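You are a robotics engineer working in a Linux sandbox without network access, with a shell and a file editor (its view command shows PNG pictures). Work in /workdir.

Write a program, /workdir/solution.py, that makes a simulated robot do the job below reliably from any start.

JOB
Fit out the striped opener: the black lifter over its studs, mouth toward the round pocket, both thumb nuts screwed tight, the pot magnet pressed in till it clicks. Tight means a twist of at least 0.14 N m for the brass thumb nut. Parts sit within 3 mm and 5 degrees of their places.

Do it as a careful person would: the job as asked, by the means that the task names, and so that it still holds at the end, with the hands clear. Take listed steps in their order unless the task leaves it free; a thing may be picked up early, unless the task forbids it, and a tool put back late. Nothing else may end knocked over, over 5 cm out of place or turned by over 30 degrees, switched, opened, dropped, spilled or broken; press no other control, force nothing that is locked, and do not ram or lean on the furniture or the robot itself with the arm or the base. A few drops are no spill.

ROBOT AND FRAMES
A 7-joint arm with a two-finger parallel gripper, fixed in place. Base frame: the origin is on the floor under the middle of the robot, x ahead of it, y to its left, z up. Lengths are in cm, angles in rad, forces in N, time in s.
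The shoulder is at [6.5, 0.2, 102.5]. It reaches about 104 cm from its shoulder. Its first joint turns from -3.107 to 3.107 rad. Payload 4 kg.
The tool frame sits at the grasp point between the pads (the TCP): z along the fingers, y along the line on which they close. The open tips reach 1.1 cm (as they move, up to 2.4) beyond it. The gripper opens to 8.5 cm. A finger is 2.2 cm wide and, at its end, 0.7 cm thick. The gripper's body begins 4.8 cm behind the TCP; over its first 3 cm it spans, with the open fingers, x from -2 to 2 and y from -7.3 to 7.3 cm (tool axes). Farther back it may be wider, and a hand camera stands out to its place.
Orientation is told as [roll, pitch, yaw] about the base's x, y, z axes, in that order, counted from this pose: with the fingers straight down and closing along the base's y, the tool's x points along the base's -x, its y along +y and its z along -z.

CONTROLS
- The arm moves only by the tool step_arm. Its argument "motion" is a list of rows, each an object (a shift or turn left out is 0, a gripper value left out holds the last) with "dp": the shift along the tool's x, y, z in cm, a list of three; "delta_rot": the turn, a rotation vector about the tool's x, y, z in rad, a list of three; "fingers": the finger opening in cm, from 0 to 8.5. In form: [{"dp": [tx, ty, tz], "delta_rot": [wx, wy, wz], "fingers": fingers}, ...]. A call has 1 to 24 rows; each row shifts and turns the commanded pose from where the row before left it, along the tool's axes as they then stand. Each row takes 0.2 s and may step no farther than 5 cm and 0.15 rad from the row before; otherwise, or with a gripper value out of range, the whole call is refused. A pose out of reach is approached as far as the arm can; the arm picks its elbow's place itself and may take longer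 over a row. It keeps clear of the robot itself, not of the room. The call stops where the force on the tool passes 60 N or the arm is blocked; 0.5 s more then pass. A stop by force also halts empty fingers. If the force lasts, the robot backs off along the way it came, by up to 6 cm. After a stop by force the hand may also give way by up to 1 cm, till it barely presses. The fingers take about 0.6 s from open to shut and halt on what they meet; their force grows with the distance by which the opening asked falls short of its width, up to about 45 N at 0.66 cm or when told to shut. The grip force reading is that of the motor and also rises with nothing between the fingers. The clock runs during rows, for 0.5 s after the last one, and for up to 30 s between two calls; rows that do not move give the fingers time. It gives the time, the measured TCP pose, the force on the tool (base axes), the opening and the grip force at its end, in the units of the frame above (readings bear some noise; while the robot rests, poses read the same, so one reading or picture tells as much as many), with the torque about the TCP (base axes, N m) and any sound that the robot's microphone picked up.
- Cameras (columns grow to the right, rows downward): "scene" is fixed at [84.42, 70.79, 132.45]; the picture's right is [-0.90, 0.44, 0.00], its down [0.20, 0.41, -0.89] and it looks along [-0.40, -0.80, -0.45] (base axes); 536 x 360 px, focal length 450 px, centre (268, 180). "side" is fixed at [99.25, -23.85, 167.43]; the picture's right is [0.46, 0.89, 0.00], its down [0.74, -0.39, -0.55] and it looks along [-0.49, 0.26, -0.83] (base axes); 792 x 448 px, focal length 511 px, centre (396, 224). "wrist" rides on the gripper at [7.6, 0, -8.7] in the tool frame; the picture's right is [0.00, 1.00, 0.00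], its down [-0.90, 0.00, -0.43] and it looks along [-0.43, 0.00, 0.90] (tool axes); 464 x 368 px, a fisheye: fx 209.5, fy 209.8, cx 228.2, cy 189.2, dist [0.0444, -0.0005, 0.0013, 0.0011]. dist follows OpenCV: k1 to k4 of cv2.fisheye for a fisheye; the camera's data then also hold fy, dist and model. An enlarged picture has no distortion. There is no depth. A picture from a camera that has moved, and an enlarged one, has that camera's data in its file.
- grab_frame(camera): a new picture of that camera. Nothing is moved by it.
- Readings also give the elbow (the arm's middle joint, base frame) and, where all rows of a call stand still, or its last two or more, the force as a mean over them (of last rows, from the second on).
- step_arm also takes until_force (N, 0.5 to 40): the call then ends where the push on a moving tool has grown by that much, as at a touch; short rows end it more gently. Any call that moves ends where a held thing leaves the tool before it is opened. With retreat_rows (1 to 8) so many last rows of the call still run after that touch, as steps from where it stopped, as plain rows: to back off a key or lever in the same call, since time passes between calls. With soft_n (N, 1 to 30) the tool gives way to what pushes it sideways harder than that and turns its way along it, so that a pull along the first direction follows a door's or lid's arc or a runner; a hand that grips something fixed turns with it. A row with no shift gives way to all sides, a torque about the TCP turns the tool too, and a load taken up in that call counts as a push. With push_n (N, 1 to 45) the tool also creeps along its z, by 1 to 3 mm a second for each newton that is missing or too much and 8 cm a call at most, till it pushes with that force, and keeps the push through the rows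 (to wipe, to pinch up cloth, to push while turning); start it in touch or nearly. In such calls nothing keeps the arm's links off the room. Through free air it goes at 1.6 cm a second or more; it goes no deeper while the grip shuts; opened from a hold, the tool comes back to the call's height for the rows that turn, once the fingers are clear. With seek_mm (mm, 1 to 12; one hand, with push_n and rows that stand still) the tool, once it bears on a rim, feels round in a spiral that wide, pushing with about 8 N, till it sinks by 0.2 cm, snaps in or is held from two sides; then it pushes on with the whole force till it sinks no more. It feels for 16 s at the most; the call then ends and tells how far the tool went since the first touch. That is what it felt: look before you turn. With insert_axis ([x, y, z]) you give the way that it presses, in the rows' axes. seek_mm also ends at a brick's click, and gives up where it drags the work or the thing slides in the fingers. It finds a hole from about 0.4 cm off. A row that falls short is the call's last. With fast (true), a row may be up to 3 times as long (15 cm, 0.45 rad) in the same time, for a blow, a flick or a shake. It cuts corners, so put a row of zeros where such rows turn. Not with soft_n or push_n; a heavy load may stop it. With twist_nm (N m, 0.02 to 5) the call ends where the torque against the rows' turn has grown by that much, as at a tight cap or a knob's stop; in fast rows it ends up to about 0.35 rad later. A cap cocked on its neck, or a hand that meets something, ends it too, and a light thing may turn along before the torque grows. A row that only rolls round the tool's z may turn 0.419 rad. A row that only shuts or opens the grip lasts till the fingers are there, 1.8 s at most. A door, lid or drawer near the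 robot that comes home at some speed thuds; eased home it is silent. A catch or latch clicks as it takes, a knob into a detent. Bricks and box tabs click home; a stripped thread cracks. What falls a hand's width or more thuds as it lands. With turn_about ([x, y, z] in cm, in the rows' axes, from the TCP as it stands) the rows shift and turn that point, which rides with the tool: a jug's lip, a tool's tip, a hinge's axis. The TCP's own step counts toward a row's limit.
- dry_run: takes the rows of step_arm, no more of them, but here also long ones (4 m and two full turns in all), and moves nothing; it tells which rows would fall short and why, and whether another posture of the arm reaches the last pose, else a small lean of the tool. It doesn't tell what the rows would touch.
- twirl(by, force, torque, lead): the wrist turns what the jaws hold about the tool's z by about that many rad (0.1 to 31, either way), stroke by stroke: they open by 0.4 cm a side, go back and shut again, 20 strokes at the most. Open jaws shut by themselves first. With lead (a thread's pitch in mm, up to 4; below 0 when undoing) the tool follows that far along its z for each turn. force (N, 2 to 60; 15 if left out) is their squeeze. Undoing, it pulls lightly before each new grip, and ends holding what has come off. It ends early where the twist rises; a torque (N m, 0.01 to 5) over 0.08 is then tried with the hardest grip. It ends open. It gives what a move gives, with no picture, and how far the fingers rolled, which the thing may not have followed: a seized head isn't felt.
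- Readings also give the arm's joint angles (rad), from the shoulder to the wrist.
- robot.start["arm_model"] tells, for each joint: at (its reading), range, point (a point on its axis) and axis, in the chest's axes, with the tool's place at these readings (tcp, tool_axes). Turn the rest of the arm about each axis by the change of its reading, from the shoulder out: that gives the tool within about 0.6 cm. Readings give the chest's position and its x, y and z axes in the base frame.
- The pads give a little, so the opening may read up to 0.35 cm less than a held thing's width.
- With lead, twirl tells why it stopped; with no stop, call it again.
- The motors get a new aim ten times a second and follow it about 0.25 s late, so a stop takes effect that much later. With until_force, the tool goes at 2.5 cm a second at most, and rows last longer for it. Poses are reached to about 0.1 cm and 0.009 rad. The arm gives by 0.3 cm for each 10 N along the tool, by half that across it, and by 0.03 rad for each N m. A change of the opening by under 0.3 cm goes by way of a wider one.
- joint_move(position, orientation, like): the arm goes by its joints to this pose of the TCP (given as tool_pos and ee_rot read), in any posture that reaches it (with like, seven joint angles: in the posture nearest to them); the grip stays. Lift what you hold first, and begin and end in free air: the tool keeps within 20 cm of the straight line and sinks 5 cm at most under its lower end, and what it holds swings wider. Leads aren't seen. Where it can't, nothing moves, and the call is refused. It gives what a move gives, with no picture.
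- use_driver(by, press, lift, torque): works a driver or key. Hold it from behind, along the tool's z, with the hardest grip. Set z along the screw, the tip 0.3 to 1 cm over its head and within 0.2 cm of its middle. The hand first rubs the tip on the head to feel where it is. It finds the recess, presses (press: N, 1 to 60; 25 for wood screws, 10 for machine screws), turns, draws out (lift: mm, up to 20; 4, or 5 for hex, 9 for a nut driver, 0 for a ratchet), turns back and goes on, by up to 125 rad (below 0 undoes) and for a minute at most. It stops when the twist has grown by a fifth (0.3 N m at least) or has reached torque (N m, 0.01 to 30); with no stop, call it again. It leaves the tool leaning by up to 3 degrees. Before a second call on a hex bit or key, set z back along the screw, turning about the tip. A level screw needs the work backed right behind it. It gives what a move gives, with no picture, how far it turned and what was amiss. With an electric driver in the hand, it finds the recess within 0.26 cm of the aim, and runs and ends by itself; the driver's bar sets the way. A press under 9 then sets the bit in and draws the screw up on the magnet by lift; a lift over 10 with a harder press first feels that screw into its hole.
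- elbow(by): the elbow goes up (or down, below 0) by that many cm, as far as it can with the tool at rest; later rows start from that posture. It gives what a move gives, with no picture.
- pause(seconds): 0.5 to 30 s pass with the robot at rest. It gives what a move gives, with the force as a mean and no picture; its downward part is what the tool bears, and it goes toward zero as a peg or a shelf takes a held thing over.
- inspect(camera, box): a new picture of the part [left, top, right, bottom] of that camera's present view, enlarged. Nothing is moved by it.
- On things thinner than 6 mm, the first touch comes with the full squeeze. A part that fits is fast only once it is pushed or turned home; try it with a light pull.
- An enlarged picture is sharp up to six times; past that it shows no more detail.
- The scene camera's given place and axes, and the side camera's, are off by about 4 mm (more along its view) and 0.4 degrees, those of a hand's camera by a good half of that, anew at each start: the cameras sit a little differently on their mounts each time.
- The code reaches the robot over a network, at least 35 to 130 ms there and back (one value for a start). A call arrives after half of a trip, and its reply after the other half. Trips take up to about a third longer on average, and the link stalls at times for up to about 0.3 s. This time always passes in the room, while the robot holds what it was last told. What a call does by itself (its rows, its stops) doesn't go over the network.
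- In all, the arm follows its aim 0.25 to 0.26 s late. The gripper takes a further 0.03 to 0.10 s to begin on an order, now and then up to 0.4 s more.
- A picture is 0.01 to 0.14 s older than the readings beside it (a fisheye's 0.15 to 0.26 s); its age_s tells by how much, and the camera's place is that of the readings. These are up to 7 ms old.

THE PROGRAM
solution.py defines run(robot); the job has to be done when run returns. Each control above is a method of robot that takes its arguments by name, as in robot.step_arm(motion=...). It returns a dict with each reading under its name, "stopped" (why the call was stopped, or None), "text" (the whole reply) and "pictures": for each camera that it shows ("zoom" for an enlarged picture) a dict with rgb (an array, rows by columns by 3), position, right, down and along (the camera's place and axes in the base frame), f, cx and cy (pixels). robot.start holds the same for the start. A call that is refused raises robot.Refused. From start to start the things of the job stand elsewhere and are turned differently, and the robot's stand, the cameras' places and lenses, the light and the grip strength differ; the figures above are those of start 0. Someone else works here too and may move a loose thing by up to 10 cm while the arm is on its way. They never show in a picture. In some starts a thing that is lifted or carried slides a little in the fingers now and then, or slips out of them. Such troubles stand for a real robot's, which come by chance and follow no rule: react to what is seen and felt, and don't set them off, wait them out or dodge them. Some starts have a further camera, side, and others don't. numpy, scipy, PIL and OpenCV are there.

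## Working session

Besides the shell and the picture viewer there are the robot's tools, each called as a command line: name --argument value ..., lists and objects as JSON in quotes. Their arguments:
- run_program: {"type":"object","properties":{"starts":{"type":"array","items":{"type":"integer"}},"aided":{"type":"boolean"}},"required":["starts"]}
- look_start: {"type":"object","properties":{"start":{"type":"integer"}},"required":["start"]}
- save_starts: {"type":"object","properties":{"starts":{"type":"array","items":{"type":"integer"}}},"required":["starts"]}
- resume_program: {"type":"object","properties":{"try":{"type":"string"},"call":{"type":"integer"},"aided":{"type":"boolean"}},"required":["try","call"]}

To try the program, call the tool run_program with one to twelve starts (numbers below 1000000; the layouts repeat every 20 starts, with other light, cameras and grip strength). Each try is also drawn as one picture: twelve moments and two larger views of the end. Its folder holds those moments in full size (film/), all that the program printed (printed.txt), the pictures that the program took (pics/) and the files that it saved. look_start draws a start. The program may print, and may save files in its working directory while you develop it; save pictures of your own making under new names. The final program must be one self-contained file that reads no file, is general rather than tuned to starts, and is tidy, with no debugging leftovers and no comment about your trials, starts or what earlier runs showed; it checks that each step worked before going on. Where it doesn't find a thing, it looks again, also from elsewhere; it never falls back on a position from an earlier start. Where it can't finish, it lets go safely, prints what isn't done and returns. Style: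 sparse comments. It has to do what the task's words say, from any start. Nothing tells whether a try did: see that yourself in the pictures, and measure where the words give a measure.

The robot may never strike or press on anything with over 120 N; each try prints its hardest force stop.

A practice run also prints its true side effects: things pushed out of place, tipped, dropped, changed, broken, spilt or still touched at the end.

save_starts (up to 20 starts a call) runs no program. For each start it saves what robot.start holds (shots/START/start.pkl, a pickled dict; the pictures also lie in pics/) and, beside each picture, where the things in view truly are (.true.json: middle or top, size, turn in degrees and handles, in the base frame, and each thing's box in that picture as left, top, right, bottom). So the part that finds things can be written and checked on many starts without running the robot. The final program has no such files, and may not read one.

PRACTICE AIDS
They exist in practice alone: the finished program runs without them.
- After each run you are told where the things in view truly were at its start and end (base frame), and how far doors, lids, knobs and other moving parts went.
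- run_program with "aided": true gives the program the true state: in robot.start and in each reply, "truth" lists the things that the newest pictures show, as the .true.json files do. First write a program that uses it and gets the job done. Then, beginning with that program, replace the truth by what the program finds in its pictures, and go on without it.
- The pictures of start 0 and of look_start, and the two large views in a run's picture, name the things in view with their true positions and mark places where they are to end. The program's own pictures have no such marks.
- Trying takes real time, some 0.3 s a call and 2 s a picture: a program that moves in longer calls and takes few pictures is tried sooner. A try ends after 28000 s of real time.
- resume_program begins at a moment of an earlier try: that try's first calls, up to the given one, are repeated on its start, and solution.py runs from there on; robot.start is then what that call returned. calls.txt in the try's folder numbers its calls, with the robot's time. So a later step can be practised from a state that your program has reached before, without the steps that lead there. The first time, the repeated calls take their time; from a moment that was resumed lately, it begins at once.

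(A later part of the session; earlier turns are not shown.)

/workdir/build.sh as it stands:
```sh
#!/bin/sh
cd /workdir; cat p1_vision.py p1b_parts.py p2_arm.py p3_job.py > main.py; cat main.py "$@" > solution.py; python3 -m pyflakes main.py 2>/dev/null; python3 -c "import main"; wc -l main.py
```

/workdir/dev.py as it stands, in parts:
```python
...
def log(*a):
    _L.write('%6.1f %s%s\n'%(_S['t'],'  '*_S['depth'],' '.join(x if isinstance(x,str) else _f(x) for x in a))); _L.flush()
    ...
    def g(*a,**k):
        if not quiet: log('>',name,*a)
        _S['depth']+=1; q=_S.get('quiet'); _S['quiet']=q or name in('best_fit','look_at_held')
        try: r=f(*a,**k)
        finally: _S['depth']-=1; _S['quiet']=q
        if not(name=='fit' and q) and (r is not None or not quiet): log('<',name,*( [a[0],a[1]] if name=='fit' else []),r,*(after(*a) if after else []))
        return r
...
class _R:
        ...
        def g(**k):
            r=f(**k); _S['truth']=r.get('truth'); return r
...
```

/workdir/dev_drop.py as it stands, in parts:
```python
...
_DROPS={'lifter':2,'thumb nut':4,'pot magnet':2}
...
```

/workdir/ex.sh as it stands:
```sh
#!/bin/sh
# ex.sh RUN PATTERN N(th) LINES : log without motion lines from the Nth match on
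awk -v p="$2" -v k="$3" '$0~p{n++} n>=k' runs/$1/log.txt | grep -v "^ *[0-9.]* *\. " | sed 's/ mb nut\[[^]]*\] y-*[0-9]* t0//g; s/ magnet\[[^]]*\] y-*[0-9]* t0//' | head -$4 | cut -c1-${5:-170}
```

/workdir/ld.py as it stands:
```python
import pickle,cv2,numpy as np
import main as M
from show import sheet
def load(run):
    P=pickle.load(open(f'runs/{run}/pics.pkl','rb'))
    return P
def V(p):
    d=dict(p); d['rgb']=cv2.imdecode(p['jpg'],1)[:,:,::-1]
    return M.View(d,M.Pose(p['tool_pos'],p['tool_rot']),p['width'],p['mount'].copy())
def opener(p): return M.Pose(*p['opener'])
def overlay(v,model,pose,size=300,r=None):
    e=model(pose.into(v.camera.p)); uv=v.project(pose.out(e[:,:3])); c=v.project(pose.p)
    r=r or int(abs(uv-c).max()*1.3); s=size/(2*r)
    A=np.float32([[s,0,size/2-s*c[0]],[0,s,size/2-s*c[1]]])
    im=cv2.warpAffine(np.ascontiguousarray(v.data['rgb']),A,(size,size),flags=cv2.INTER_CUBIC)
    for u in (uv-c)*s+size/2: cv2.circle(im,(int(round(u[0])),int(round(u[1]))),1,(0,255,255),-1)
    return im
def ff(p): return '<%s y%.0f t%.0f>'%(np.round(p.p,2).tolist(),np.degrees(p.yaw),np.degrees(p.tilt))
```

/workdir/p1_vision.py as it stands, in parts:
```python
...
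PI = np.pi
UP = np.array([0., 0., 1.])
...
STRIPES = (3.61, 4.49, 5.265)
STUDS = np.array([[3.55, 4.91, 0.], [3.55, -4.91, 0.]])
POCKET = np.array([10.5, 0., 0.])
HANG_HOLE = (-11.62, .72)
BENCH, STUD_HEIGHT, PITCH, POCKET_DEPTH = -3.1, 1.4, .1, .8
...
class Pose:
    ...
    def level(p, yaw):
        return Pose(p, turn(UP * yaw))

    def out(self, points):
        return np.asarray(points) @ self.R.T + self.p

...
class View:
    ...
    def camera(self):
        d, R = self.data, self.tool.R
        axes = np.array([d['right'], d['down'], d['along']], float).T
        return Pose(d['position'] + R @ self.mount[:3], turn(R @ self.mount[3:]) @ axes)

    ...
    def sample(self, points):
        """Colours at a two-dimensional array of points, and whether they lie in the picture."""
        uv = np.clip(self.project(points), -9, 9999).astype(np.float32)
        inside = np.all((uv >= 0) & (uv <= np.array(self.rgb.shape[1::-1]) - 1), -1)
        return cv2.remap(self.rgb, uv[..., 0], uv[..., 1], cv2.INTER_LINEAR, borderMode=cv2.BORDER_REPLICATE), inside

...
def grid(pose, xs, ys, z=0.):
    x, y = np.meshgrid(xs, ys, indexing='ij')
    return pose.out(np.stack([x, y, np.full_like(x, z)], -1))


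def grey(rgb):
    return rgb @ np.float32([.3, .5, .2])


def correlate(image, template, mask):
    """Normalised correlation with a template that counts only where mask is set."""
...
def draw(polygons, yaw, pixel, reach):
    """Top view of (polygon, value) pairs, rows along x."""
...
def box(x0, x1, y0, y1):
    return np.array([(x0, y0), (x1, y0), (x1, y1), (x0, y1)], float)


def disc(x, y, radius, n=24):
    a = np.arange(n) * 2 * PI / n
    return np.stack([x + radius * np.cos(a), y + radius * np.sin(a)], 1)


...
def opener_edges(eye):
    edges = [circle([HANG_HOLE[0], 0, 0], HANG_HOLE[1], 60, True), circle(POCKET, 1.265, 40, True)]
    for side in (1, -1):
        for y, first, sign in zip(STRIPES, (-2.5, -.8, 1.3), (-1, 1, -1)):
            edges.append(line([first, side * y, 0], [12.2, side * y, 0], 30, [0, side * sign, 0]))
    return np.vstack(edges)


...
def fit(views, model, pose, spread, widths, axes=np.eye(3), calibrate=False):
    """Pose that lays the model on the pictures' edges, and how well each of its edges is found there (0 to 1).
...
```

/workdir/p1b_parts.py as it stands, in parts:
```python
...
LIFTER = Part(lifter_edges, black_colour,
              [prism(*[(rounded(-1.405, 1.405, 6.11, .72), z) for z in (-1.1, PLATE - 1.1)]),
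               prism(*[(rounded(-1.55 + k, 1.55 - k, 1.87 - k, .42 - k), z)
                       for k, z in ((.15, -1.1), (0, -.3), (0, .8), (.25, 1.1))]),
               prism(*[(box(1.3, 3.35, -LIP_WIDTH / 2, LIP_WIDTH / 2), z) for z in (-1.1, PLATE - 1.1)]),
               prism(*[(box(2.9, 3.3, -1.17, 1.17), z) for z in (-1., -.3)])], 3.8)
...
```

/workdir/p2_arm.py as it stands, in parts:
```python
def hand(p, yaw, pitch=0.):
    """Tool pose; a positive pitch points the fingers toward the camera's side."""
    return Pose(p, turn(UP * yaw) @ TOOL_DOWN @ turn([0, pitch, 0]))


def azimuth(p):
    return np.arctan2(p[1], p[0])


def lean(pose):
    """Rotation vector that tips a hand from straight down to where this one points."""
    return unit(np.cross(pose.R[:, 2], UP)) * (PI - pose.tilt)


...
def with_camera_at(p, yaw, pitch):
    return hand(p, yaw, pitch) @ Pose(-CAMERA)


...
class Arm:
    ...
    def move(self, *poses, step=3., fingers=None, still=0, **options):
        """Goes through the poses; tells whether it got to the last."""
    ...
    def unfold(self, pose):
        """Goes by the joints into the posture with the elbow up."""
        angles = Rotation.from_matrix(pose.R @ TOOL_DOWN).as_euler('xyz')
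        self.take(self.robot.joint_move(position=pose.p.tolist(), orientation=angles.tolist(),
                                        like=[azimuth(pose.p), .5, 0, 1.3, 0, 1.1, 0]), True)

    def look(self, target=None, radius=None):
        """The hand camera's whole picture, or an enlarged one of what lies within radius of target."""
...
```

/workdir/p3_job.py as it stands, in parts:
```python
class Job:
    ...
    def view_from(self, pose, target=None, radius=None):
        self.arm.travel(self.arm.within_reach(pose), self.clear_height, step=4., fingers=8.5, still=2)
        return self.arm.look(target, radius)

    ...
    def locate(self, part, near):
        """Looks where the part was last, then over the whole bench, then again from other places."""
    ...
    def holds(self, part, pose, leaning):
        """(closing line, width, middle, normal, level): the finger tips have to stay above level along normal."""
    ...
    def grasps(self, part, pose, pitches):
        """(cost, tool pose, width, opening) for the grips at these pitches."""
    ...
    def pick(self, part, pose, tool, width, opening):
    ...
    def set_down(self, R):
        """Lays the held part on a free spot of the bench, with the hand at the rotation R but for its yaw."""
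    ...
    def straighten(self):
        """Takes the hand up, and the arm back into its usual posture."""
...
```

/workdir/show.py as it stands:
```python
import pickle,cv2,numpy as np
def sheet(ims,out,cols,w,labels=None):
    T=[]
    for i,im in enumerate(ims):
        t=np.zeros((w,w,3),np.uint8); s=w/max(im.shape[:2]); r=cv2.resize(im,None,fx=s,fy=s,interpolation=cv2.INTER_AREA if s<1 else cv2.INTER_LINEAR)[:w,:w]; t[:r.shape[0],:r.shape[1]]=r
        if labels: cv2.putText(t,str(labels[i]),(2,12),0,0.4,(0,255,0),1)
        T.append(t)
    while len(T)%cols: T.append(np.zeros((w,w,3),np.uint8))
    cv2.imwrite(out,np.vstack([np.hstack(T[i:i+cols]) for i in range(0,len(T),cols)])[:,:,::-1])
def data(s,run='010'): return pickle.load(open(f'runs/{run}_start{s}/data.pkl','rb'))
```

View /workdir/pics/t24.png

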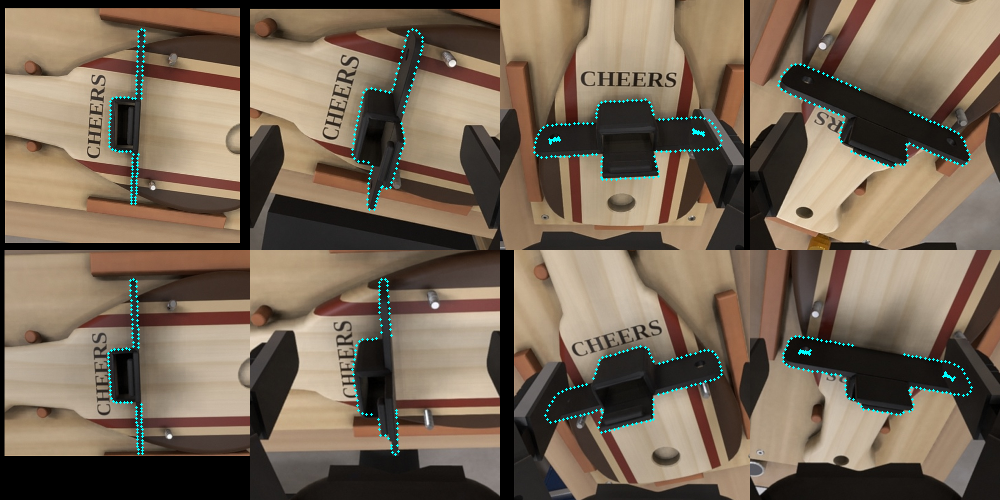

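```bash
cd /workdir && cat > t25.py <<'E'
from ld import *
P=load('018_start54'); ims=[]
for i in (0,1,3,4):
    v=V(P[i]); g=M.Pose.level([59.5,13.5,86.1],-M.PI/2)
    p,m=M.fit([v],M.opener_edges,g,[1,1,2,1e-4,1e-4,.1],(.6,.6,.4,.3))
    pixel=.5; eye=v.camera.p; span=np.arange(-16,16.1,pixel); pts=M.grid(M.Pose(g.p),span,span); rgb,_=v.sample(pts)
    pattern = [(M.box(-2.5, -1.4, -3.3, 3.3), -.3), (M.disc(M.HANG_HOLE[0], 0, M.HANG_HOLE[1]), -1)]
    for s in (1, -1): pattern += [(M.box(-4, 14, s * M.STRIPES[0], s * M.STRIPES[1]), -1), (M.box(-1, 14, s * M.STRIPES[2], s * 8), -1)]
    T=cv2.GaussianBlur(M.draw(pattern,g.yaw,pixel,15),(0,0),.6); K=M.draw([(M.OUTLINE,1)],g.yaw,pixel,15)>.9
    sc=[M.correlate(cv2.GaussianBlur(np.float32(im),(0,0),.6),T,K)[28:37,28:37].max() for im in (np.log(M.grey(rgb)+20),np.log(rgb.min(2)+20),3*np.log(M.grey(rgb)+20))]
    print(i,ff(p),'%.2f'%m.mean(),np.round(sc,2))
    ims.append(overlay(v,lambda e:M.opener_edges(e)[::6],p,400))
cv2.imwrite('pics/t24.png',np.hstack(ims[:1]+ims[3:])[:,:,::-1])
E
python3 t25.py
```

```text
0 <[59.28, 12.96, 87.36] y-90 t0> 0.11 [0.55 0.75 0.84]
1 <[59.25, 13.42, 87.65] y-90 t0> 0.10 [0.48 0.7  0.77]
3 <[59.06, 13.04, 87.18] y-90 t0> 0.11 [0.58 0.77 0.84]
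4 <[59.71, 12.58, 87.69] y-91 t0> 0.08 [0.48 0.69 0.77]
```

View /workdir/pics/t24.png

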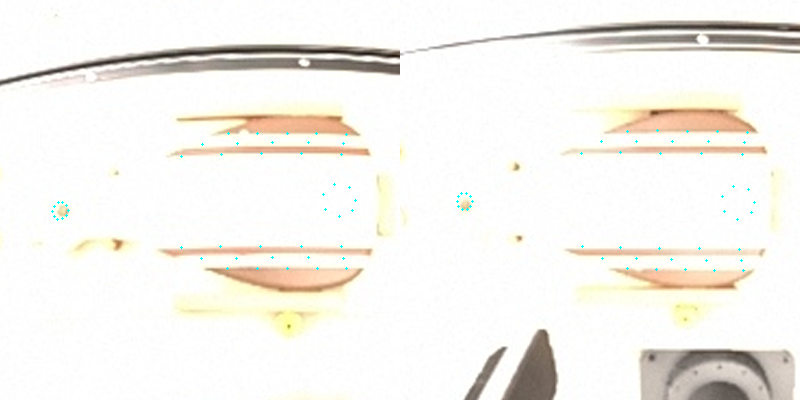

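```bash
cd /workdir && cat > dev_topple.py <<'E'

# ---------------- topple the lifter first; picture collection when clipped (development only) ----------------
_fl=Job.fit_lifter
def _topple(self,near):
    if not _S.get('toppled'):
        _S['toppled']=1
        mode=int(abs(self.robot.start['tool_pos'][0]*100))%3
        log('TOPPLE',mode)
        if mode:
            pose=self.locate(LIFTER,None); options=[]
            for cost,tool,width,opening in self.grasps(LIFTER,pose,(-PI/6,)):
                R=hand([0,0,0],0,PI/3).R; xz=(R@tool.R.T@pose.R[:,0])[2]
                if (xz>0)==(mode==1): options.append((cost,R,tool,width,opening))
            _,R,*g=min(options,key=lambda o:o[0]); self.pick(LIFTER,pose,*g); near=self.set_down(R); self.straighten(); _DROPS['lifter']=1
    return _fl(self,near)
Job.fit_lifter=_topple
_run2=run
def run(robot):
    if np.median(robot.start['pictures']['wrist']['rgb'])<230: return _run2(robot)
    job=Job(_R(robot)); arm=job.arm
    arm.unfold(with_camera_at([52,7,122],-PI,.25)); arm.move(arm.aim,fingers=8.5,still=2); arm.look()
    T={}
    for t in _S['truth']: T.setdefault(t['name'],[]).append(np.array(t['centre']))
    job.opener=Pose.level([*T['striped opener'][0][:2],86.1],-PI/2); top=job.opener.p
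    for offset,yaw,pitch in (((4,0,26),-1,.1),((0,0,22),-1,.45),((0,12,24),-.5,-.2),((0,-3,24),-.5,.3),((-6,0,22),-1,.2),((0,-10,24),-1.5,-.1)):
        job.view_from(with_camera_at(top+offset,yaw*PI,pitch),top,15)
    for x,y in ((24,2),(-3,2),(-30,2)):
        eye=job.opener.out([x,y,BENCH+32]); job.view_from(with_camera_at(eye,azimuth(eye)/2-PI,.07),eye-UP*32,.65*32)
    for p,size in [(T['black lifter'][0],9),(T['brass thumb nut'][0],3.9),(T['pot magnet'][0],3.9),(job.opener.out(STUDS.mean(0)),9),(job.opener.out(STUDS[0]),4),(job.opener.out(POCKET),4)]:
        eye=p*[1,1,0]+UP*109; job.view_from(with_camera_at(eye,azimuth(eye)/2-PI,.07),p,size)
        for side in (0,1.3):
            job.view_from(hand([*p[:2],job.clear_height],azimuth(p)-PI+side)@Pose([3,0,0]),p,size)
    pickle.dump(_PICS,open('pics.pkl','wb'))
E
./build.sh dev.py dev_drop.py dev_topple.py; python3 - <<'E'
import pickle
for s in (40,56,60,61,62,63,64,65,66,67,68,69,70,71,72,73,74,75,263,275,256,249):
    d=pickle.load(open(f'/workdir/shots/{s}/start.pkl','rb')); print(s,int(abs(d['tool_pos'][0]*100))%3,end='; ')
E
```

```text
1153 main.py
40 1; 56 2; 60 2; 61 2; 62 1; 63 0; 64 2; 65 1; 66 0; 67 2; 68 1; 69 1; 70 2; 71 1; 72 1; 73 1; 74 1; 75 1; 263 0; 275 0; 256 2; 249 1; 
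```

run_program --starts '[54,40,56,61,62,66,67,72,263,256]' --aided true

```text
start 54: the program ran to its end; ended at 90 s after 57 calls; force stops 0; side effects: none; picture: runs/024_start54/film.png
truly, at the start (base frame, cm): black lifter middle [58.6, -10.1, 84.1], turned 20.0 degrees; brass thumb nut middle [49.4, 6.5, 83.8], turned 52.0 degrees; brass thumb nut middle [64.8, 34.9, 83.8], turned 133.0 degrees; pot magnet middle [58.5, 34.9, 83.6], turned 88.0 degrees; striped opener middle [59.5, 13.5, 85.9], turned -90.0 degrees
truly, at the end (base frame, cm): black lifter middle [58.6, -10.1, 84.1], turned 20.0 degrees; brass thumb nut middle [49.4, 6.5, 83.8], turned 52.0 degrees; brass thumb nut middle [64.8, 34.9, 83.8], turned 133.0 degrees; pot magnet middle [58.5, 34.9, 83.6], turned 88.0 degrees; striped opener middle [59.5, 13.5, 85.9], turned -90.0 degrees; battery pack middle [87.5, 6.1, 93.5], turned -90.0 degrees; orbital sander middle [87.5, 10.7, 90.3], turned -90.0 degrees; hand brush middle [83.2, -8.0, 86.9], turned -90.0 degrees; sander switch middle [86.8, 18.7, 94.3], slid to 0.0 (shut 0.0, open 1.4); sander fan middle [87.5, 14.5, 84.5], turned to 0.0 degrees (shut 0.0, open 360.0); sander pad middle [87.5, 14.5, 83.7], turned to -0.0 degrees (shut 0.0, open 360.0); straight bit middle [80.8, 29.3, 83.4], turned -6.0 degrees; home key middle [92.2, -7.9, 87.1], slid to -0.0 (shut 0.0, open 0.3); bit change key middle [92.2, -13.1, 87.1], slid to -0.0 (shut 0.0, open 0.3); jog forward key middle [96.0, -10.5, 87.1], slid to -0.0 (shut 0.0, open 0.3); router switch middle [92.0, 30.0, 88.7], turned to -0.0 degrees (shut 0.0, open 30.0)
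truly, parts that move: sander switch slides from 0 (shut) to 14 (open) mm: 0 at the start, 0 to 0 on the way, 0 at the end; battery latch turns from 0 (shut) to 60 (open) degrees: 0 at the start, 0 to 0 on the way, 0 at the end; sander pad turns from 0 (shut) to 360 (open) degrees: -0 at the start, -0 to -0 on the way, -0 at the end; router switch turns from 0 (shut) to 30 (open) degrees: -0 at the start, -0 to -0 on the way, -0 at the end; home key slides from 0 (shut) to 3 (open) mm: -0 at the start, -0 to -0 on the way, -0 at the end; bit change key slides from 0 (shut) to 3 (open) mm: -0 at the start, -0 to -0 on the way, -0 at the end; jog forward key slides from 0 (shut) to 3 (open) mm: -0 at the start, -0 to -0 on the way, -0 at the end; bit height handwheel turns from 0 (shut) to 360 (open) degrees: -0 at the start, -0 to -0 on the way, -0 at the end

start 40: the program ran to its end; ended at 1750 s after 1067 calls; force stops 0; side effects: none; picture: runs/024_start40/film.png
truly, at the start (base frame, cm): black lifter middle [66.6, -23.4, 84.1], turned -117.0 degrees; brass thumb nut middle [62.5, 16.1, 83.8], turned 11.0 degrees; brass thumb nut middle [62.4, 27.3, 83.8], turned 14.0 degrees; pot magnet middle [72.7, 16.7, 83.6], turned 153.0 degrees
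truly, at the end (base frame, cm): black lifter middle [64.5, -6.0, 87.2], turned -90.0 degrees; brass thumb nut middle [59.6, -5.0, 87.9], turned -28.0 degrees; brass thumb nut middle [69.4, -5.0, 87.9], turned 58.0 degrees; pot magnet middle [64.5, -12.0, 85.9], turned 138.0 degrees; striped opener middle [64.5, -1.5, 85.8], turned -90.0 degrees; battery pack middle [92.5, -8.9, 93.5], turned -90.0 degrees; battery latch middle [92.5, -12.7, 92.1], turned to 0.0 degrees (shut 0.0, open 60.0); hand brush middle [88.2, -23.0, 86.9], turned -90.0 degrees; orbital sander middle [92.5, -4.3, 90.3], turned -90.0 degrees; sander switch middle [91.8, 3.7, 94.3], slid to 0.0 (shut 0.0, open 1.4); sander pad middle [92.5, -0.5, 83.7], turned to -0.0 degrees (shut 0.0, open 360.0); straight bit middle [85.8, 14.3, 83.4], turned -6.0 degrees; router switch middle [97.0, 15.0, 88.7], turned to -0.0 degrees (shut 0.0, open 30.0); usb lead middle [107.9, -7.7, 95.9]; charger lead middle [108.4, -6.1, 97.2]
truly, parts that move: sander switch slides from 0 (shut) to 14 (open) mm: 0 at the start, 0 to 0 on the way, 0 at the end; battery latch turns from 0 (shut) to 60 (open) degrees: 0 at the start, 0 to 0 on the way, 0 at the end; sander pad turns from 0 (shut) to 360 (open) degrees: -0 at the start, -0 to -0 on the way, -0 at the end; router switch turns from 0 (shut) to 30 (open) degrees: -0 at the start, -0 to -0 on the way, -0 at the end; home key slides from 0 (shut) to 3 (open) mm: -0 at the start, -0 to -0 on the way, -0 at the end; bit change key slides from 0 (shut) to 3 (open) mm: -0 at the start, -0 to -0 on the way, -0 at the end; jog forward key slides from 0 (shut) to 3 (open) mm: -0 at the start, -0 to -0 on the way, -0 at the end; bit height handwheel turns from 0 (shut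) to 360 (open) degrees: -0 at the start, -0 to -0 on the way, -0 at the end
Could not yet put the lifter over the studs: it has moved.
Could not yet put the lifter over the studs: it slipped out.
Could not yet screw the first thumb nut tight: it slipped out.
Could not yet screw the first thumb nut tight: it slipped out.
Could not yet screw the second thumb nut tight: it slipped out.
Could not yet screw the second thumb nut tight: it slipped out.
Could not yet press the magnet in: it slipped out.
Could not yet press the magnet in: it would not stand upright.
Could not yet press the magnet in: it would not stand upright.
Could not yet press the magnet in: it would not stand upright.
Could not yet press the magnet in: it would not stand upright.
Could not yet press the magnet in: it slipped out.
The opener is fitted out.

start 56: the program ran to its end; ended at 1026 s after 440 calls; force stops 0; side effects: none; picture: runs/024_start56/film.png
truly, at the start (base frame, cm): black lifter middle [57.6, -19.4, 84.1], turned -113.0 degrees; brass thumb nut middle [60.4, 30.2, 83.8], turned -151.0 degrees; brass thumb nut middle [56.2, 38.0, 83.8], turned -105.0 degrees; pot magnet middle [51.9, 22.1, 83.6], turned 75.0 degrees; bit height handwheel middle [37.5, 44.0, 74.9], turned to -0.0 degrees (shut 0.0, open 360.0); striped opener middle [49.5, 3.5, 85.9], turned -90.0 degrees
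truly, at the end (base frame, cm): black lifter middle [55.7, -24.6, 84.1], turned -50.0 degrees; brass thumb nut middle [60.4, 30.2, 83.8], turned -151.0 degrees; brass thumb nut middle [56.2, 38.0, 83.8], turned -105.0 degrees; pot magnet middle [51.9, 22.1, 83.6], turned 75.0 degrees; hand brush middle [73.2, -18.0, 86.9], turned -90.0 degrees; striped opener middle [49.5, 3.5, 85.8], turned -90.0 degrees; battery latch middle [77.5, -7.7, 92.1], turned to 0.0 degrees (shut 0.0, open 60.0); battery pack middle [77.5, -3.9, 93.5], turned -90.0 degrees; home key middle [82.2, -17.9, 87.1], slid to -0.0 (shut 0.0, open 0.3); orbital sander middle [77.5, 0.7, 90.3], turned -90.0 degrees; sander switch middle [76.8, 8.7, 94.3], slid to 0.0 (shut 0.0, open 1.4); sander pad middle [77.5, 4.5, 83.7], turned to -0.0 degrees (shut 0.0, open 360.0); usb lead middle [92.9, -2.7, 95.9]
truly, parts that move: bit height handwheel turns from 0 (shut) to 360 (open) degrees: -0 at the start, -0 to -0 on the way, -0 at the end; sander switch slides from 0 (shut) to 14 (open) mm: 0 at the start, 0 to 0 on the way, 0 at the end; battery latch turns from 0 (shut) to 60 (open) degrees: 0 at the start, 0 to 0 on the way, 0 at the end; sander pad turns from 0 (shut) to 360 (open) degrees: -0 at the start, -0 to -0 on the way, -0 at the end; router switch turns from 0 (shut) to 30 (open) degrees: -0 at the start, -0 to -0 on the way, -0 at the end; home key slides from 0 (shut) to 3 (open) mm: -0 at the start, -0 to -0 on the way, -0 at the end; bit change key slides from 0 (shut) to 3 (open) mm: -0 at the start, -0 to -0 on the way, -0 at the end; jog forward key slides from 0 (shut) to 3 (open) mm: -0 at the start, -0 to -0 on the way, -0 at the end
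Could not yet put the lifter over the studs: it has moved.
Could not yet put the lifter over the studs: the grip missed.
Could not yet put the lifter over the studs: the grip missed.
Could not yet put the lifter over the studs: the grip missed.
Could not yet put the lifter over the studs: the grip missed.
Could not yet put the lifter over the studs: something is in the way of the fingers.
Could not yet put the lifter over the studs: it slipped out.
Could not yet put the lifter over the studs: the grip missed.
Could not yet put the lifter over the studs: the hand does not get to its place.
Could not yet put the lifter over the studs: the grip missed.
Could not yet put the lifter over the studs: the grip missed.
Could not yet put the lifter over the studs: the hand does not get to its place.
Could not yet put the lifter over the studs: the hand does not get to its place.
Could not yet put the lifter over the studs: the hand does not get to its place.
Could not yet put the lifter over the studs: the grip missed.
Not done: put the lifter over the studs; screw the first thumb nut tight; screw the second thumb nut tight; press the magnet in.

start 61: the program ran to its end; ended at 1153 s after 484 calls; force stops 0; side effects: none; picture: runs/024_start61/film.png
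truly, at the start (base frame, cm): black lifter middle [47.4, -23.1, 84.1], turned 174.0 degrees; brass thumb nut middle [48.9, 26.5, 83.8], turned 176.0 degrees; brass thumb nut middle [37.6, 12.9, 83.8], turned 139.0 degrees; pot magnet middle [53.8, 26.7, 83.6], turned -112.0 degrees; striped opener middle [49.5, 3.5, 85.9], turned -90.0 degrees; battery pack middle [77.5, -3.9, 93.5], turned -90.0 degrees; battery latch middle [77.5, -7.7, 92.1], turned to 0.0 degrees (shut 0.0, open 60.0); hand brush middle [73.2, -18.0, 86.9], turned -90.0 degrees; sander switch middle [76.8, 8.7, 94.3], slid to 0.0 (shut 0.0, open 1.4); orbital sander middle [77.5, 0.7, 90.3], turned -90.0 degrees; sander pad middle [77.5, 4.5, 83.7], turned to -0.0 degrees (shut 0.0, open 360.0); home key middle [82.2, -17.9, 87.1], slid to -0.0 (shut 0.0, open 0.3)
truly, at the end (base frame, cm): black lifter middle [56.3, -21.8, 84.1], turned -21.0 degrees; brass thumb nut middle [48.9, 26.5, 83.8], turned 176.0 degrees; brass thumb nut middle [37.6, 12.9, 83.8], turned 139.0 degrees; pot magnet middle [53.8, 26.7, 83.6], turned -112.0 degrees; hand brush middle [73.2, -18.0, 86.9], turned -90.0 degrees; battery latch middle [77.5, -7.7, 92.1], turned to 0.0 degrees (shut 0.0, open 60.0); bit change key middle [82.2, -23.1, 87.1], slid to -0.0 (shut 0.0, open 0.3); home key middle [82.2, -17.9, 87.1], slid to -0.0 (shut 0.0, open 0.3); battery pack middle [77.5, -3.9, 93.5], turned -90.0 degrees; striped opener middle [49.5, 3.5, 85.9], turned -90.0 degrees; jog down key middle [86.0, -23.9, 87.1], slid to -0.0 (shut 0.0, open 0.3); jog forward key middle [86.0, -20.5, 87.1], slid to -0.0 (shut 0.0, open 0.3); jog right key middle [89.2, -23.9, 87.1], slid to -0.0 (shut 0.0, open 0.3); orbital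 sander middle [77.5, 0.7, 90.3], turned -90.0 degrees; jog left key middle [89.2, -17.1, 87.1], slid to -0.0 (shut 0.0, open 0.3); jog up key middle [92.4, -23.9, 87.1], slid to -0.0 (shut 0.0, open 0.3)
truly, parts that move: battery latch turns from 0 (shut) to 60 (open) degrees: 0 at the start, 0 to 0 on the way, 0 at the end; sander switch slides from 0 (shut) to 14 (open) mm: 0 at the start, 0 to 0 on the way, 0 at the end; sander pad turns from 0 (shut) to 360 (open) degrees: -0 at the start, -0 to -0 on the way, -0 at the end; home key slides from 0 (shut) to 3 (open) mm: -0 at the start, -0 to -0 on the way, -0 at the end; router switch turns from 0 (shut) to 30 (open) degrees: -0 at the start, -0 to -0 on the way, -0 at the end; bit change key slides from 0 (shut) to 3 (open) mm: -0 at the start, -0 to -0 on the way, -0 at the end; jog forward key slides from 0 (shut) to 3 (open) mm: -0 at the start, -0 to -0 on the way, -0 at the end; bit height handwheel turns from 0 (shut) to 360 (open) degrees: -0 at the start, -0 to -0 on the way, -0 at the end
Could not yet put the lifter over the studs: the grip missed.
Could not yet put the lifter over the studs: the grip missed.
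Could not yet put the lifter over the studs: the grip missed.
Could not yet put the lifter over the studs: the grip missed.
Could not yet put the lifter over the studs: the grip missed.
Could not yet put the lifter over the studs: the grip missed.
Could not yet put the lifter over the studs: the grip missed.
Could not yet put the lifter over the studs: the grip missed.
Could not yet put the lifter over the studs: the hand does not get to its place.
Could not yet put the lifter over the studs: the hand does not get to its place.
Could not yet put the lifter over the studs: the hand does not get to its place.
Could not yet put the lifter over the studs: the hand does not get to its place.
Could not yet put the lifter over the studs: the hand does not get to its place.
Could not yet put the lifter over the studs: the hand does not get to its place.
Could not yet put the lifter over the studs: the hand does not get to its place.
Not done: put the lifter over the studs; screw the first thumb nut tight; screw the second thumb nut tight; press the magnet in.

start 62: the program ran to its end; ended at 843 s after 477 calls; force stops 0; side effects: none; picture: runs/024_start62/film.png
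truly, at the start (base frame, cm): black lifter middle [45.9, -15.1, 84.1], turned -28.0 degrees; brass thumb nut middle [36.1, 33.1, 83.8], turned -95.0 degrees; brass thumb nut middle [40.6, 32.3, 83.8], turned 152.0 degrees; pot magnet middle [48.7, 33.7, 83.6], turned -159.0 degrees; striped opener middle [44.5, 13.5, 85.9], turned -90.0 degrees; hand brush middle [68.2, -8.0, 86.9], turned -90.0 degrees; battery latch middle [72.5, 2.3, 92.1], turned to 0.0 degrees (shut 0.0, open 60.0); battery pack middle [72.5, 6.1, 93.5], turned -90.0 degrees
truly, at the end (base frame, cm): black lifter middle [44.5, 9.1, 87.2], turned -90.0 degrees; brass thumb nut middle [49.4, 10.0, 87.9], turned -125.0 degrees; brass thumb nut middle [39.6, 10.0, 87.9], turned 137.0 degrees; pot magnet middle [44.4, 3.0, 85.9], turned -118.0 degrees; striped opener middle [44.5, 13.5, 85.8], turned -90.0 degrees; battery pack middle [72.5, 6.1, 93.5], turned -90.0 degrees; battery latch middle [72.5, 2.3, 92.1], turned to 0.0 degrees (shut 0.0, open 60.0); hand brush middle [68.2, -8.0, 86.9], turned -90.0 degrees; orbital sander middle [72.5, 10.7, 90.3], turned -90.0 degrees; sander switch middle [71.8, 18.7, 94.3], slid to 0.0 (shut 0.0, open 1.4); sander pad middle [72.5, 14.5, 83.7], turned to -0.0 degrees (shut 0.0, open 360.0); home key middle [77.2, -7.9, 87.1], slid to -0.0 (shut 0.0, open 0.3); straight bit middle [65.8, 29.3, 83.4], turned -6.0 degrees; bit change key middle [77.2, -13.1, 87.1], slid to -0.0 (shut 0.0, open 0.3); jog forward key middle [81.0, -10.5, 87.1], slid to -0.0 (shut 0.0, open 0.3); jog down key middle [81.0, -13.9, 87.1], slid to -0.0 (shut 0.0, open 0.3)
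truly, parts that move: battery latch turns from 0 (shut) to 60 (open) degrees: 0 at the start, 0 to 0 on the way, 0 at the end; sander switch slides from 0 (shut) to 14 (open) mm: 0 at the start, 0 to 0 on the way, 0 at the end; sander pad turns from 0 (shut) to 360 (open) degrees: -0 at the start, -0 to -0 on the way, -0 at the end; home key slides from 0 (shut) to 3 (open) mm: -0 at the start, -0 to -0 on the way, -0 at the end; router switch turns from 0 (shut) to 30 (open) degrees: -0 at the start, -0 to -0 on the way, -0 at the end; bit change key slides from 0 (shut) to 3 (open) mm: -0 at the start, -0 to -0 on the way, -0 at the end; jog forward key slides from 0 (shut) to 3 (open) mm: -0 at the start, -0 to -0 on the way, -0 at the end; bit height handwheel turns from 0 (shut) to 360 (open) degrees: -0 at the start, -0 to -0 on the way, -0 at the end
Could not yet put the lifter over the studs: it slipped out.
Could not yet put the lifter over the studs: it has moved.
Could not yet screw the first thumb nut tight: it slipped out.
Could not yet screw the first thumb nut tight: it slipped out.
Could not yet screw the second thumb nut tight: it slipped out.
Could not yet screw the second thumb nut tight: it slipped out.
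Could not yet press the magnet in: it slipped out.
Could not yet press the magnet in: it slipped out.
The opener is fitted out.

start 66: the program ran to its end; ended at 1053 s after 541 calls; force stops 0; side effects: none; picture: runs/024_start66/film.png
truly, at the start (base frame, cm): black lifter middle [58.6, -12.5, 84.1], turned 75.0 degrees; brass thumb nut middle [61.2, 42.8, 83.8], turned -134.0 degrees; brass thumb nut middle [49.2, 8.5, 83.8], turned -111.0 degrees; pot magnet middle [58.0, 32.4, 83.6], turned 86.0 degrees; bit height handwheel middle [47.5, 49.0, 74.9], turned to -0.0 degrees (shut 0.0, open 360.0); striped opener middle [59.5, 8.5, 85.9], turned -90.0 degrees
truly, at the end (base frame, cm): black lifter middle [59.5, 4.0, 87.2], turned -90.0 degrees; brass thumb nut middle [64.4, 5.0, 87.9], turned -162.0 degrees; brass thumb nut middle [54.6, 5.0, 87.9], turned -97.0 degrees; pot magnet middle [59.5, -2.0, 85.9], turned -170.0 degrees; striped opener middle [59.5, 8.5, 85.8], turned -90.0 degrees; battery pack middle [87.5, 1.1, 93.5], turned -90.0 degrees; battery latch middle [87.5, -2.7, 92.1], turned to 0.0 degrees (shut 0.0, open 60.0); hand brush middle [83.2, -13.0, 86.9], turned -90.0 degrees; orbital sander middle [87.5, 5.7, 90.3], turned -90.0 degrees; sander switch middle [86.8, 13.7, 94.3], slid to 0.0 (shut 0.0, open 1.4); sander pad middle [87.5, 9.5, 83.7], turned to -0.0 degrees (shut 0.0, open 360.0); home key middle [92.2, -12.9, 87.1], slid to -0.0 (shut 0.0, open 0.3); straight bit middle [80.8, 24.3, 83.4], turned -6.0 degrees; bit change key middle [92.2, -18.1, 87.1], slid to -0.0 (shut 0.0, open 0.3); jog forward key middle [96.0, -15.5, 87.1], slid to -0.0 (shut 0.0, open 0.3); jog down key middle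 [96.0, -18.9, 87.1], slid to -0.0 (shut 0.0, open 0.3)
truly, parts that move: bit height handwheel turns from 0 (shut) to 360 (open) degrees: -0 at the start, -0 to -0 on the way, -0 at the end; sander switch slides from 0 (shut) to 14 (open) mm: 0 at the start, 0 to 0 on the way, 0 at the end; battery latch turns from 0 (shut) to 60 (open) degrees: 0 at the start, 0 to 0 on the way, 0 at the end; sander pad turns from 0 (shut) to 360 (open) degrees: -0 at the start, -0 to -0 on the way, -0 at the end; router switch turns from 0 (shut) to 30 (open) degrees: -0 at the start, -0 to -0 on the way, -0 at the end; home key slides from 0 (shut) to 3 (open) mm: -0 at the start, -0 to -0 on the way, -0 at the end; bit change key slides from 0 (shut) to 3 (open) mm: -0 at the start, -0 to -0 on the way, -0 at the end; jog forward key slides from 0 (shut) to 3 (open) mm: -0 at the start, -0 to -0 on the way, -0 at the end
Could not yet put the lifter over the studs: it has moved.
Could not yet put the lifter over the studs: it slipped out.
Could not yet put the lifter over the studs: it slipped out.
Could not yet put the lifter over the studs: it was not found.
Could not yet screw the first thumb nut tight: it slipped out.
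Could not yet screw the first thumb nut tight: it slipped out.
Could not yet screw the second thumb nut tight: it slipped out.
Could not yet screw the second thumb nut tight: it slipped out.
Could not yet press the magnet in: it slipped out.
Could not yet press the magnet in: the grip missed.
Could not yet press the magnet in: it slipped out.
The opener is fitted out.

start 67: the program ran to its end; ended at 1055 s after 389 calls; force stops 0; side effects: none; picture: runs/024_start67/film.png
truly, at the start (base frame, cm): black lifter middle [58.5, -11.1, 84.1], turned 110.0 degrees; brass thumb nut middle [44.3, 13.5, 83.8], turned -43.0 degrees; brass thumb nut middle [45.5, 31.3, 83.8], turned -91.0 degrees; pot magnet middle [57.0, 38.6, 83.6], turned 21.0 degrees; striped opener middle [54.5, 13.5, 85.9], turned -90.0 degrees; hand brush middle [78.2, -8.0, 86.9], turned -90.0 degrees
truly, at the end (base frame, cm): black lifter middle [53.9, -4.3, 86.0], turned 178.0 degrees; brass thumb nut middle [44.3, 13.5, 83.8], turned -43.0 degrees; brass thumb nut middle [45.5, 31.3, 83.8], turned -91.0 degrees; pot magnet middle [57.0, 38.6, 83.6], turned 21.0 degrees; straight bit middle [75.8, 29.3, 83.4], turned -6.0 degrees; striped opener middle [54.5, 13.5, 85.9], turned -90.0 degrees; router switch middle [87.0, 30.0, 88.7], turned to -0.0 degrees (shut 0.0, open 30.0); sander switch middle [81.8, 18.7, 94.3], slid to 0.0 (shut 0.0, open 1.4); orbital sander middle [82.5, 10.7, 90.3], turned -90.0 degrees; sander pad middle [82.5, 14.5, 83.7], turned to -0.0 degrees (shut 0.0, open 360.0)
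truly, parts that move: sander switch slides from 0 (shut) to 14 (open) mm: 0 at the start, 0 to 0 on the way, 0 at the end; battery latch turns from 0 (shut) to 60 (open) degrees: 0 at the start, 0 to 0 on the way, 0 at the end; sander pad turns from 0 (shut) to 360 (open) degrees: -0 at the start, -0 to -0 on the way, -0 at the end; router switch turns from 0 (shut) to 30 (open) degrees: -0 at the start, -0 to -0 on the way, -0 at the end; home key slides from 0 (shut) to 3 (open) mm: -0 at the start, -0 to -0 on the way, -0 at the end; bit change key slides from 0 (shut) to 3 (open) mm: -0 at the start, -0 to -0 on the way, -0 at the end; jog forward key slides from 0 (shut) to 3 (open) mm: -0 at the start, -0 to -0 on the way, -0 at the end; bit height handwheel turns from 0 (shut) to 360 (open) degrees: -0 at the start, -0 to -0 on the way, -0 at the end
Could not yet put the lifter over the studs: it slipped out.
Could not yet put the lifter over the studs: it slipped out.
Could not yet put the lifter over the studs: it was not found.
Could not yet put the lifter over the studs: it was not found.
Could not yet put the lifter over the studs: it was not found.
Not done: put the lifter over the studs; screw the first thumb nut tight; screw the second thumb nut tight; press the magnet in.

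start 72: the program ran to its end; ended at 842 s after 465 calls; force stops 0; side effects: none; picture: runs/024_start72/film.png
truly, at the start (base frame, cm): black lifter middle [45.8, -8.6, 84.1], turned 142.0 degrees; brass thumb nut middle [52.5, 33.6, 83.8], turned 159.0 degrees; brass thumb nut middle [42.4, 10.8, 83.8], turned -172.0 degrees; pot magnet middle [54.5, 43.9, 83.6], turned -51.0 degrees
truly, at the end (base frame, cm): black lifter middle [54.5, 9.1, 87.2], turned -90.0 degrees; brass thumb nut middle [59.4, 10.0, 87.9], turned -143.0 degrees; brass thumb nut middle [49.6, 10.0, 87.9], turned 179.0 degrees; pot magnet middle [54.5, 3.0, 85.9], turned -143.0 degrees; striped opener middle [54.5, 13.5, 85.8], turned -90.0 degrees; battery pack middle [82.5, 6.1, 93.5], turned -90.0 degrees; battery latch middle [82.5, 2.3, 92.1], turned to 0.0 degrees (shut 0.0, open 60.0); hand brush middle [78.2, -8.0, 86.9], turned -90.0 degrees; orbital sander middle [82.5, 10.7, 90.3], turned -90.0 degrees; sander pad middle [82.5, 14.5, 83.7], turned to -0.0 degrees (shut 0.0, open 360.0); straight bit middle [75.8, 29.3, 83.4], turned -6.0 degrees
truly, parts that move: battery latch turns from 0 (shut) to 60 (open) degrees: 0 at the start, 0 to 0 on the way, 0 at the end; sander switch slides from 0 (shut) to 14 (open) mm: 0 at the start, 0 to 0 on the way, 0 at the end; sander pad turns from 0 (shut) to 360 (open) degrees: -0 at the start, -0 to -0 on the way, -0 at the end; router switch turns from 0 (shut) to 30 (open) degrees: -0 at the start, -0 to -0 on the way, -0 at the end; home key slides from 0 (shut) to 3 (open) mm: -0 at the start, -0 to -0 on the way, -0 at the end; bit change key slides from 0 (shut) to 3 (open) mm: -0 at the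 start, -0 to -0 on the way, -0 at the end; jog forward key slides from 0 (shut) to 3 (open) mm: -0 at the start, -0 to -0 on the way, -0 at the end; bit height handwheel turns from 0 (shut) to 360 (open) degrees: -0 at the start, -0 to -0 on the way, -0 at the end
Could not yet put the lifter over the studs: something is in the way of the fingers.
Could not yet put the lifter over the studs: something is in the way of the fingers.
Could not yet put the lifter over the studs: it slipped out.
Could not yet screw the first thumb nut tight: it slipped out.
Could not yet screw the first thumb nut tight: it slipped out.
Could not yet screw the first thumb nut tight: it slipped out.
Could not yet screw the second thumb nut tight: it slipped out.
Could not yet screw the second thumb nut tight: it slipped out.
Could not yet press the magnet in: it slipped out.
Could not yet press the magnet in: it slipped out.
Could not yet press the magnet in: it slipped out.
The opener is fitted out.

start 263: the program ran to its end; ended at 614 s after 366 calls; force stops 0; side effects: none; picture: runs/024_start263/film.png
truly, at the start (base frame, cm): black lifter middle [55.7, -22.5, 84.1], turned -152.0 degrees; brass thumb nut middle [44.3, 2.2, 83.8], turned -71.0 degrees; brass thumb nut middle [65.3, 30.6, 83.8], turned 60.0 degrees; pot magnet middle [52.7, 21.8, 83.6], turned -147.0 degrees; striped opener middle [54.5, 3.5, 85.9], turned -90.0 degrees; bit height handwheel middle [42.5, 44.0, 74.9], turned to -0.0 degrees (shut 0.0, open 360.0); straight bit middle [75.8, 19.3, 83.4], turned -6.0 degrees; sander switch middle [81.8, 8.7, 94.3], slid to 0.0 (shut 0.0, open 1.4)
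truly, at the end (base frame, cm): black lifter middle [54.5, -0.9, 87.2], turned -90.0 degrees; brass thumb nut middle [49.6, 0.0, 87.9], turned -92.0 degrees; brass thumb nut middle [59.4, 0.0, 87.9], turned 43.0 degrees; pot magnet middle [54.5, -7.0, 85.9], turned 161.0 degrees; striped opener middle [54.5, 3.5, 85.8], turned -90.0 degrees; battery pack middle [82.5, -3.9, 93.5], turned -90.0 degrees; battery latch middle [82.5, -7.7, 92.1], turned to 0.0 degrees (shut 0.0, open 60.0); hand brush middle [78.2, -18.0, 86.9], turned -90.0 degrees; orbital sander middle [82.5, 0.7, 90.3], turned -90.0 degrees; sander switch middle [81.8, 8.7, 94.3], slid to 0.0 (shut 0.0, open 1.4); sander pad middle [82.5, 4.5, 83.7], turned to -0.0 degrees (shut 0.0, open 360.0); home key middle [87.2, -17.9, 87.1], slid to -0.0 (shut 0.0, open 0.3); straight bit middle [75.8, 19.3, 83.4], turned -6.0 degrees; bit change key middle [87.2, -23.1, 87.1], slid to -0.0 (shut 0.0, open 0.3); jog forward key middle [91.0, -20.5, 87.1], slid to -0.0 (shut 0.0, open 0.3); router switch middle [87.0, 20.0, 88.7], turned to -0.0 degrees (shut 0.0, open 30.0)
truly, parts that move: bit height handwheel turns from 0 (shut) to 360 (open) degrees: -0 at the start, -0 to -0 on the way, -0 at the end; sander switch slides from 0 (shut) to 14 (open) mm: 0 at the start, 0 to 0 on the way, 0 at the end; battery latch turns from 0 (shut) to 60 (open) degrees: 0 at the start, 0 to 0 on the way, 0 at the end; sander pad turns from 0 (shut) to 360 (open) degrees: -0 at the start, -0 to -0 on the way, -0 at the end; router switch turns from 0 (shut) to 30 (open) degrees: -0 at the start, -0 to -0 on the way, -0 at the end; home key slides from 0 (shut) to 3 (open) mm: -0 at the start, -0 to -0 on the way,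 -0 at the end; bit change key slides from 0 (shut) to 3 (open) mm: -0 at the start, -0 to -0 on the way, -0 at the end; jog forward key slides from 0 (shut) to 3 (open) mm: -0 at the start, -0 to -0 on the way, -0 at the end
Could not yet put the lifter over the studs: it slipped out.
Could not yet put the lifter over the studs: it slipped out.
Could not yet screw the first thumb nut tight: it slipped out.
Could not yet screw the first thumb nut tight: it slipped out.
Could not yet screw the second thumb nut tight: it slipped out.
Could not yet screw the second thumb nut tight: it slipped out.
Could not yet screw the second thumb nut tight: it has moved.
Could not yet press the magnet in: it slipped out.
Could not yet press the magnet in: it slipped out.
The opener is fitted out.

start 256: the program ran to its end; ended at 2287 s after 952 calls; force stops 0; side effects: none; picture: runs/024_start256/film.png
truly, at the start (base frame, cm): black lifter middle [57.6, -19.4, 84.1], turned -113.0 degrees; brass thumb nut middle [60.4, 30.2, 83.8], turned -151.0 degrees; brass thumb nut middle [56.2, 37.9, 83.8], turned -105.0 degrees; pot magnet middle [52.0, 22.1, 83.6], turned 75.0 degrees; striped opener middle [49.5, 3.5, 85.9], turned -90.0 degrees; sander switch middle [76.8, 8.7, 94.3], slid to 0.0 (shut 0.0, open 1.4); battery pack middle [77.5, -3.9, 93.5], turned -90.0 degrees; battery latch middle [77.5, -7.7, 92.1], turned to 0.0 degrees (shut 0.0, open 60.0); orbital sander middle [77.5, 0.7, 90.3], turned -90.0 degrees; straight bit middle [70.8, 19.3, 83.4], turned -6.0 degrees; sander pad middle [77.5, 4.5, 83.7], turned to -0.0 degrees (shut 0.0, open 360.0); hand brush middle [73.2, -18.0, 86.9], turned -90.0 degrees
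truly, at the end (base frame, cm): black lifter middle [57.8, -15.8, 84.1], turned -83.0 degrees; brass thumb nut middle [60.4, 30.2, 83.8], turned -151.0 degrees; brass thumb nut middle [56.2, 37.9, 83.8], turned -105.0 degrees; pot magnet middle [52.0, 22.1, 83.6], turned 75.0 degrees; straight bit middle [70.8, 19.3, 83.4], turned -6.0 degrees; sander switch middle [76.8, 8.7, 94.3], slid to 0.0 (shut 0.0, open 1.4); router switch middle [82.0, 20.0, 88.7], turned to -0.0 degrees (shut 0.0, open 30.0); striped opener middle [49.5, 3.5, 85.9], turned -90.0 degrees; orbital sander middle [77.5, 0.7, 90.3], turned -90.0 degrees; sander pad middle [77.5, 4.5, 83.7], turned to -0.0 degrees (shut 0.0, open 360.0); battery pack middle [77.5, -3.9, 93.5], turned -90.0 degrees; infeed featherboard knob middle [86.6, 53.0, 91.8], turned to 0.0 degrees (shut 0.0, open 180.0); infeed featherboard middle [88.8, 53.1, 90.7], slid to 0.0 (shut 0.0, open 2.2); battery latch middle [77.5, -7.7, 92.1], turned to 0.0 degrees (shut 0.0, open 60.0)
truly, parts that move: sander switch slides from 0 (shut) to 14 (open) mm: 0 at the start, 0 to 0 on the way, 0 at the end; battery latch turns from 0 (shut) to 60 (open) degrees: 0 at the start, 0 to 0 on the way, 0 at the end; sander pad turns from 0 (shut) to 360 (open) degrees: -0 at the start, -0 to -0 on the way, -0 at the end; router switch turns from 0 (shut) to 30 (open) degrees: -0 at the start, -0 to -0 on the way, -0 at the end; home key slides from 0 (shut) to 3 (open) mm: -0 at the start, -0 to -0 on the way, -0 at the end; bit change key slides from 0 (shut) to 3 (open) mm: -0 at the start, -0 to -0 on the way, -0 at the end; jog forward key slides from 0 (shut) to 3 (open) mm: -0 at the start, -0 to -0 on the way, -0 at the end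; bit height handwheel turns from 0 (shut) to 360 (open) degrees: -0 at the start, -0 to -0 on the way, -0 at the end
Could not yet put the lifter over the studs: it has moved.
Could not yet put the lifter over the studs: it was not found.
Could not yet put the lifter over the studs: the grip missed.
Could not yet put the lifter over the studs: it was not found.
Could not yet put the lifter over the studs: the grip missed.
Could not yet put the lifter over the studs: it has moved.
Could not yet put the lifter over the studs: it was not found.
Not done: put the lifter over the studs; screw the first thumb nut tight; screw the second thumb nut tight; press the magnet in.
```

```bash
cd /workdir
./ex.sh 024_start61 TOPPLE 1 400 150 | grep -v "pic V.*t0$" | sed -n '/< set_down/,$p' | grep -v "overlook\|> locate\|< locate\|> measure" | head -22;  awk '/> turn_over/{n++} n>=1' runs/024_start61/log.txt | sed 's/ j \[[^]]*\]//; s/ mb nut.*//' | head -14 | cut -c1-170
```

```text
 117.2 < set_down [48.45, -23.29, 86.47]
 125.2 > fit_lifter  [48.45, -23.29, 86.47]
 126.8       pic V15 lifter[46.2, -25.4, 84.1] y44 t180
 131.5       pic V16 lifter[46.2, -25.4, 84.1] y44 t180
 131.5       pic V17 lifter[46.2, -25.4, 84.1] y44 t180
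 136.0       pic V18 lifter[55.2, -21.7, 84.1] y36 t180
 136.0       < best_fit [<[45.58, -26.17, 84.08] y43.7 t177.9>, 0.475]
 141.0       pic V19 lifter[55.3, -21.7, 84.1] y36 t180
 146.6       pic V20 lifter[55.3, -21.7, 84.1] y36 t180
 146.6       < best_fit [<[45.56, -26.19, 84.09] y43.7 t176.5>, 0.236]
 146.6     < measure None
 155.8       pic V21 lifter[55.3, -21.7, 84.1] y36 t180
 160.5       pic V22 lifter[55.3, -21.7, 84.1] y36 t180
 160.5       pic V23 lifter[55.3, -21.7, 84.1] y36 t180
 166.6       pic V24 lifter[55.3, -21.7, 84.1] y36 t180
 166.6       < best_fit [<[54.56, -22.24, 84.07] y35.5 t179.5>, 0.801]
 171.6       pic V25 lifter[55.3, -21.7, 84.1] y36 t180
 178.1       pic V26 lifter[55.3, -21.7, 84.1] y36 t180
 178.1       < best_fit [<[54.58, -22.27, 84.2] y35.4 t178.5>, 0.502]
 178.1     < measure <[54.58, -22.27, 84.2] y35.4 t178.5>
 178.1   > turn_over  lifter <[54.58, -22.27, 84.2] y35.4 t178.5>
 178.1     > pick  lifter <[54.58, -22.27, 84.2] y35.4 t178.5> <[57.69, -19.95, 87.7] y34.6 t150.0> 3.160 4.460
 178.1   > turn_over  lifter <[54.58, -22.27, 84.2] y35.4 t178.5>
 178.1     > pick  lifter <[54.58, -22.27, 84.2] y35.4 t178.5> <[57.69, -19.95, 87.7] y34.6 t150.0> 3.160 4.460
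 189.1       . [57.71, -19.92, 92.23] [0.028, -0.525, -2.539] F [0.6, -0.2, 0.0] T [-0.04, -0.02, -0.01] w 4.550 
 190.3       . [57.6, -19.9, 90.51] [0.028, -0.527, -2.541] F [0.3, 0.5, 0.3] T [-0.02, -0.02, -0.04] w 4.550 
 190.3       pic V27 lifter[55.3, -21.7, 84.1] y36 t180
 190.3       < fit [V27] lifter_edges [<[54.69, -22.17, 84.19] y36.8 t178.9>, m0.70/82]
 191.6       . [57.73, -19.78, 90.74] [0.023, -0.513, -2.515] F [0.3, 0.4, 0.5] T [-0.02, -0.02, 0.0] w 4.550 
 193.4       . [57.73, -19.88, 87.86] [0.022, -0.514, -2.515] F [1.0, -0.5, -1.1] T [-0.01, 0.01, 0.02] w 4.550 
 194.4       . [57.74, -19.86, 87.8] [0.023, -0.513, -2.515] F [0.3, -0.1, -0.8] T [0.02, -0.01, -0.01] w 4.550 
 195.7       . [57.74, -19.86, 87.8] [0.023, -0.513, -2.515] F [-1.1, 0.2, -0.2] T [-0.03, -0.02, -0.03] w 0.000 
 196.9       . [57.74, -19.86, 87.8] [0.023, -0.513, -2.515] F [-0.5, 0.1, 0.4] T [0.02, 0.0, -0.01] w 4.460 
 199.2 . [57.73, -19.87, 98.37] [0.023, -0.513, -2.515] F [-0.9, 0.4, 0.4] T [-0.01, 0.01, 0.04] w 4.460 
 202.4 . [57.9, -19.88, 98.34] [0.0, 0.002, 2.801] F [-0.2, -0.5, -0.4] T [0.02, -0.02, 0.02] w 8.530 
 203.7 . [57.73, -19.81, 98.32] [0.0, 0.002, 2.812] F [-0.4, 0.9, -0.2] T [0.03, -0.01, 0.01] w 8.530 
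```

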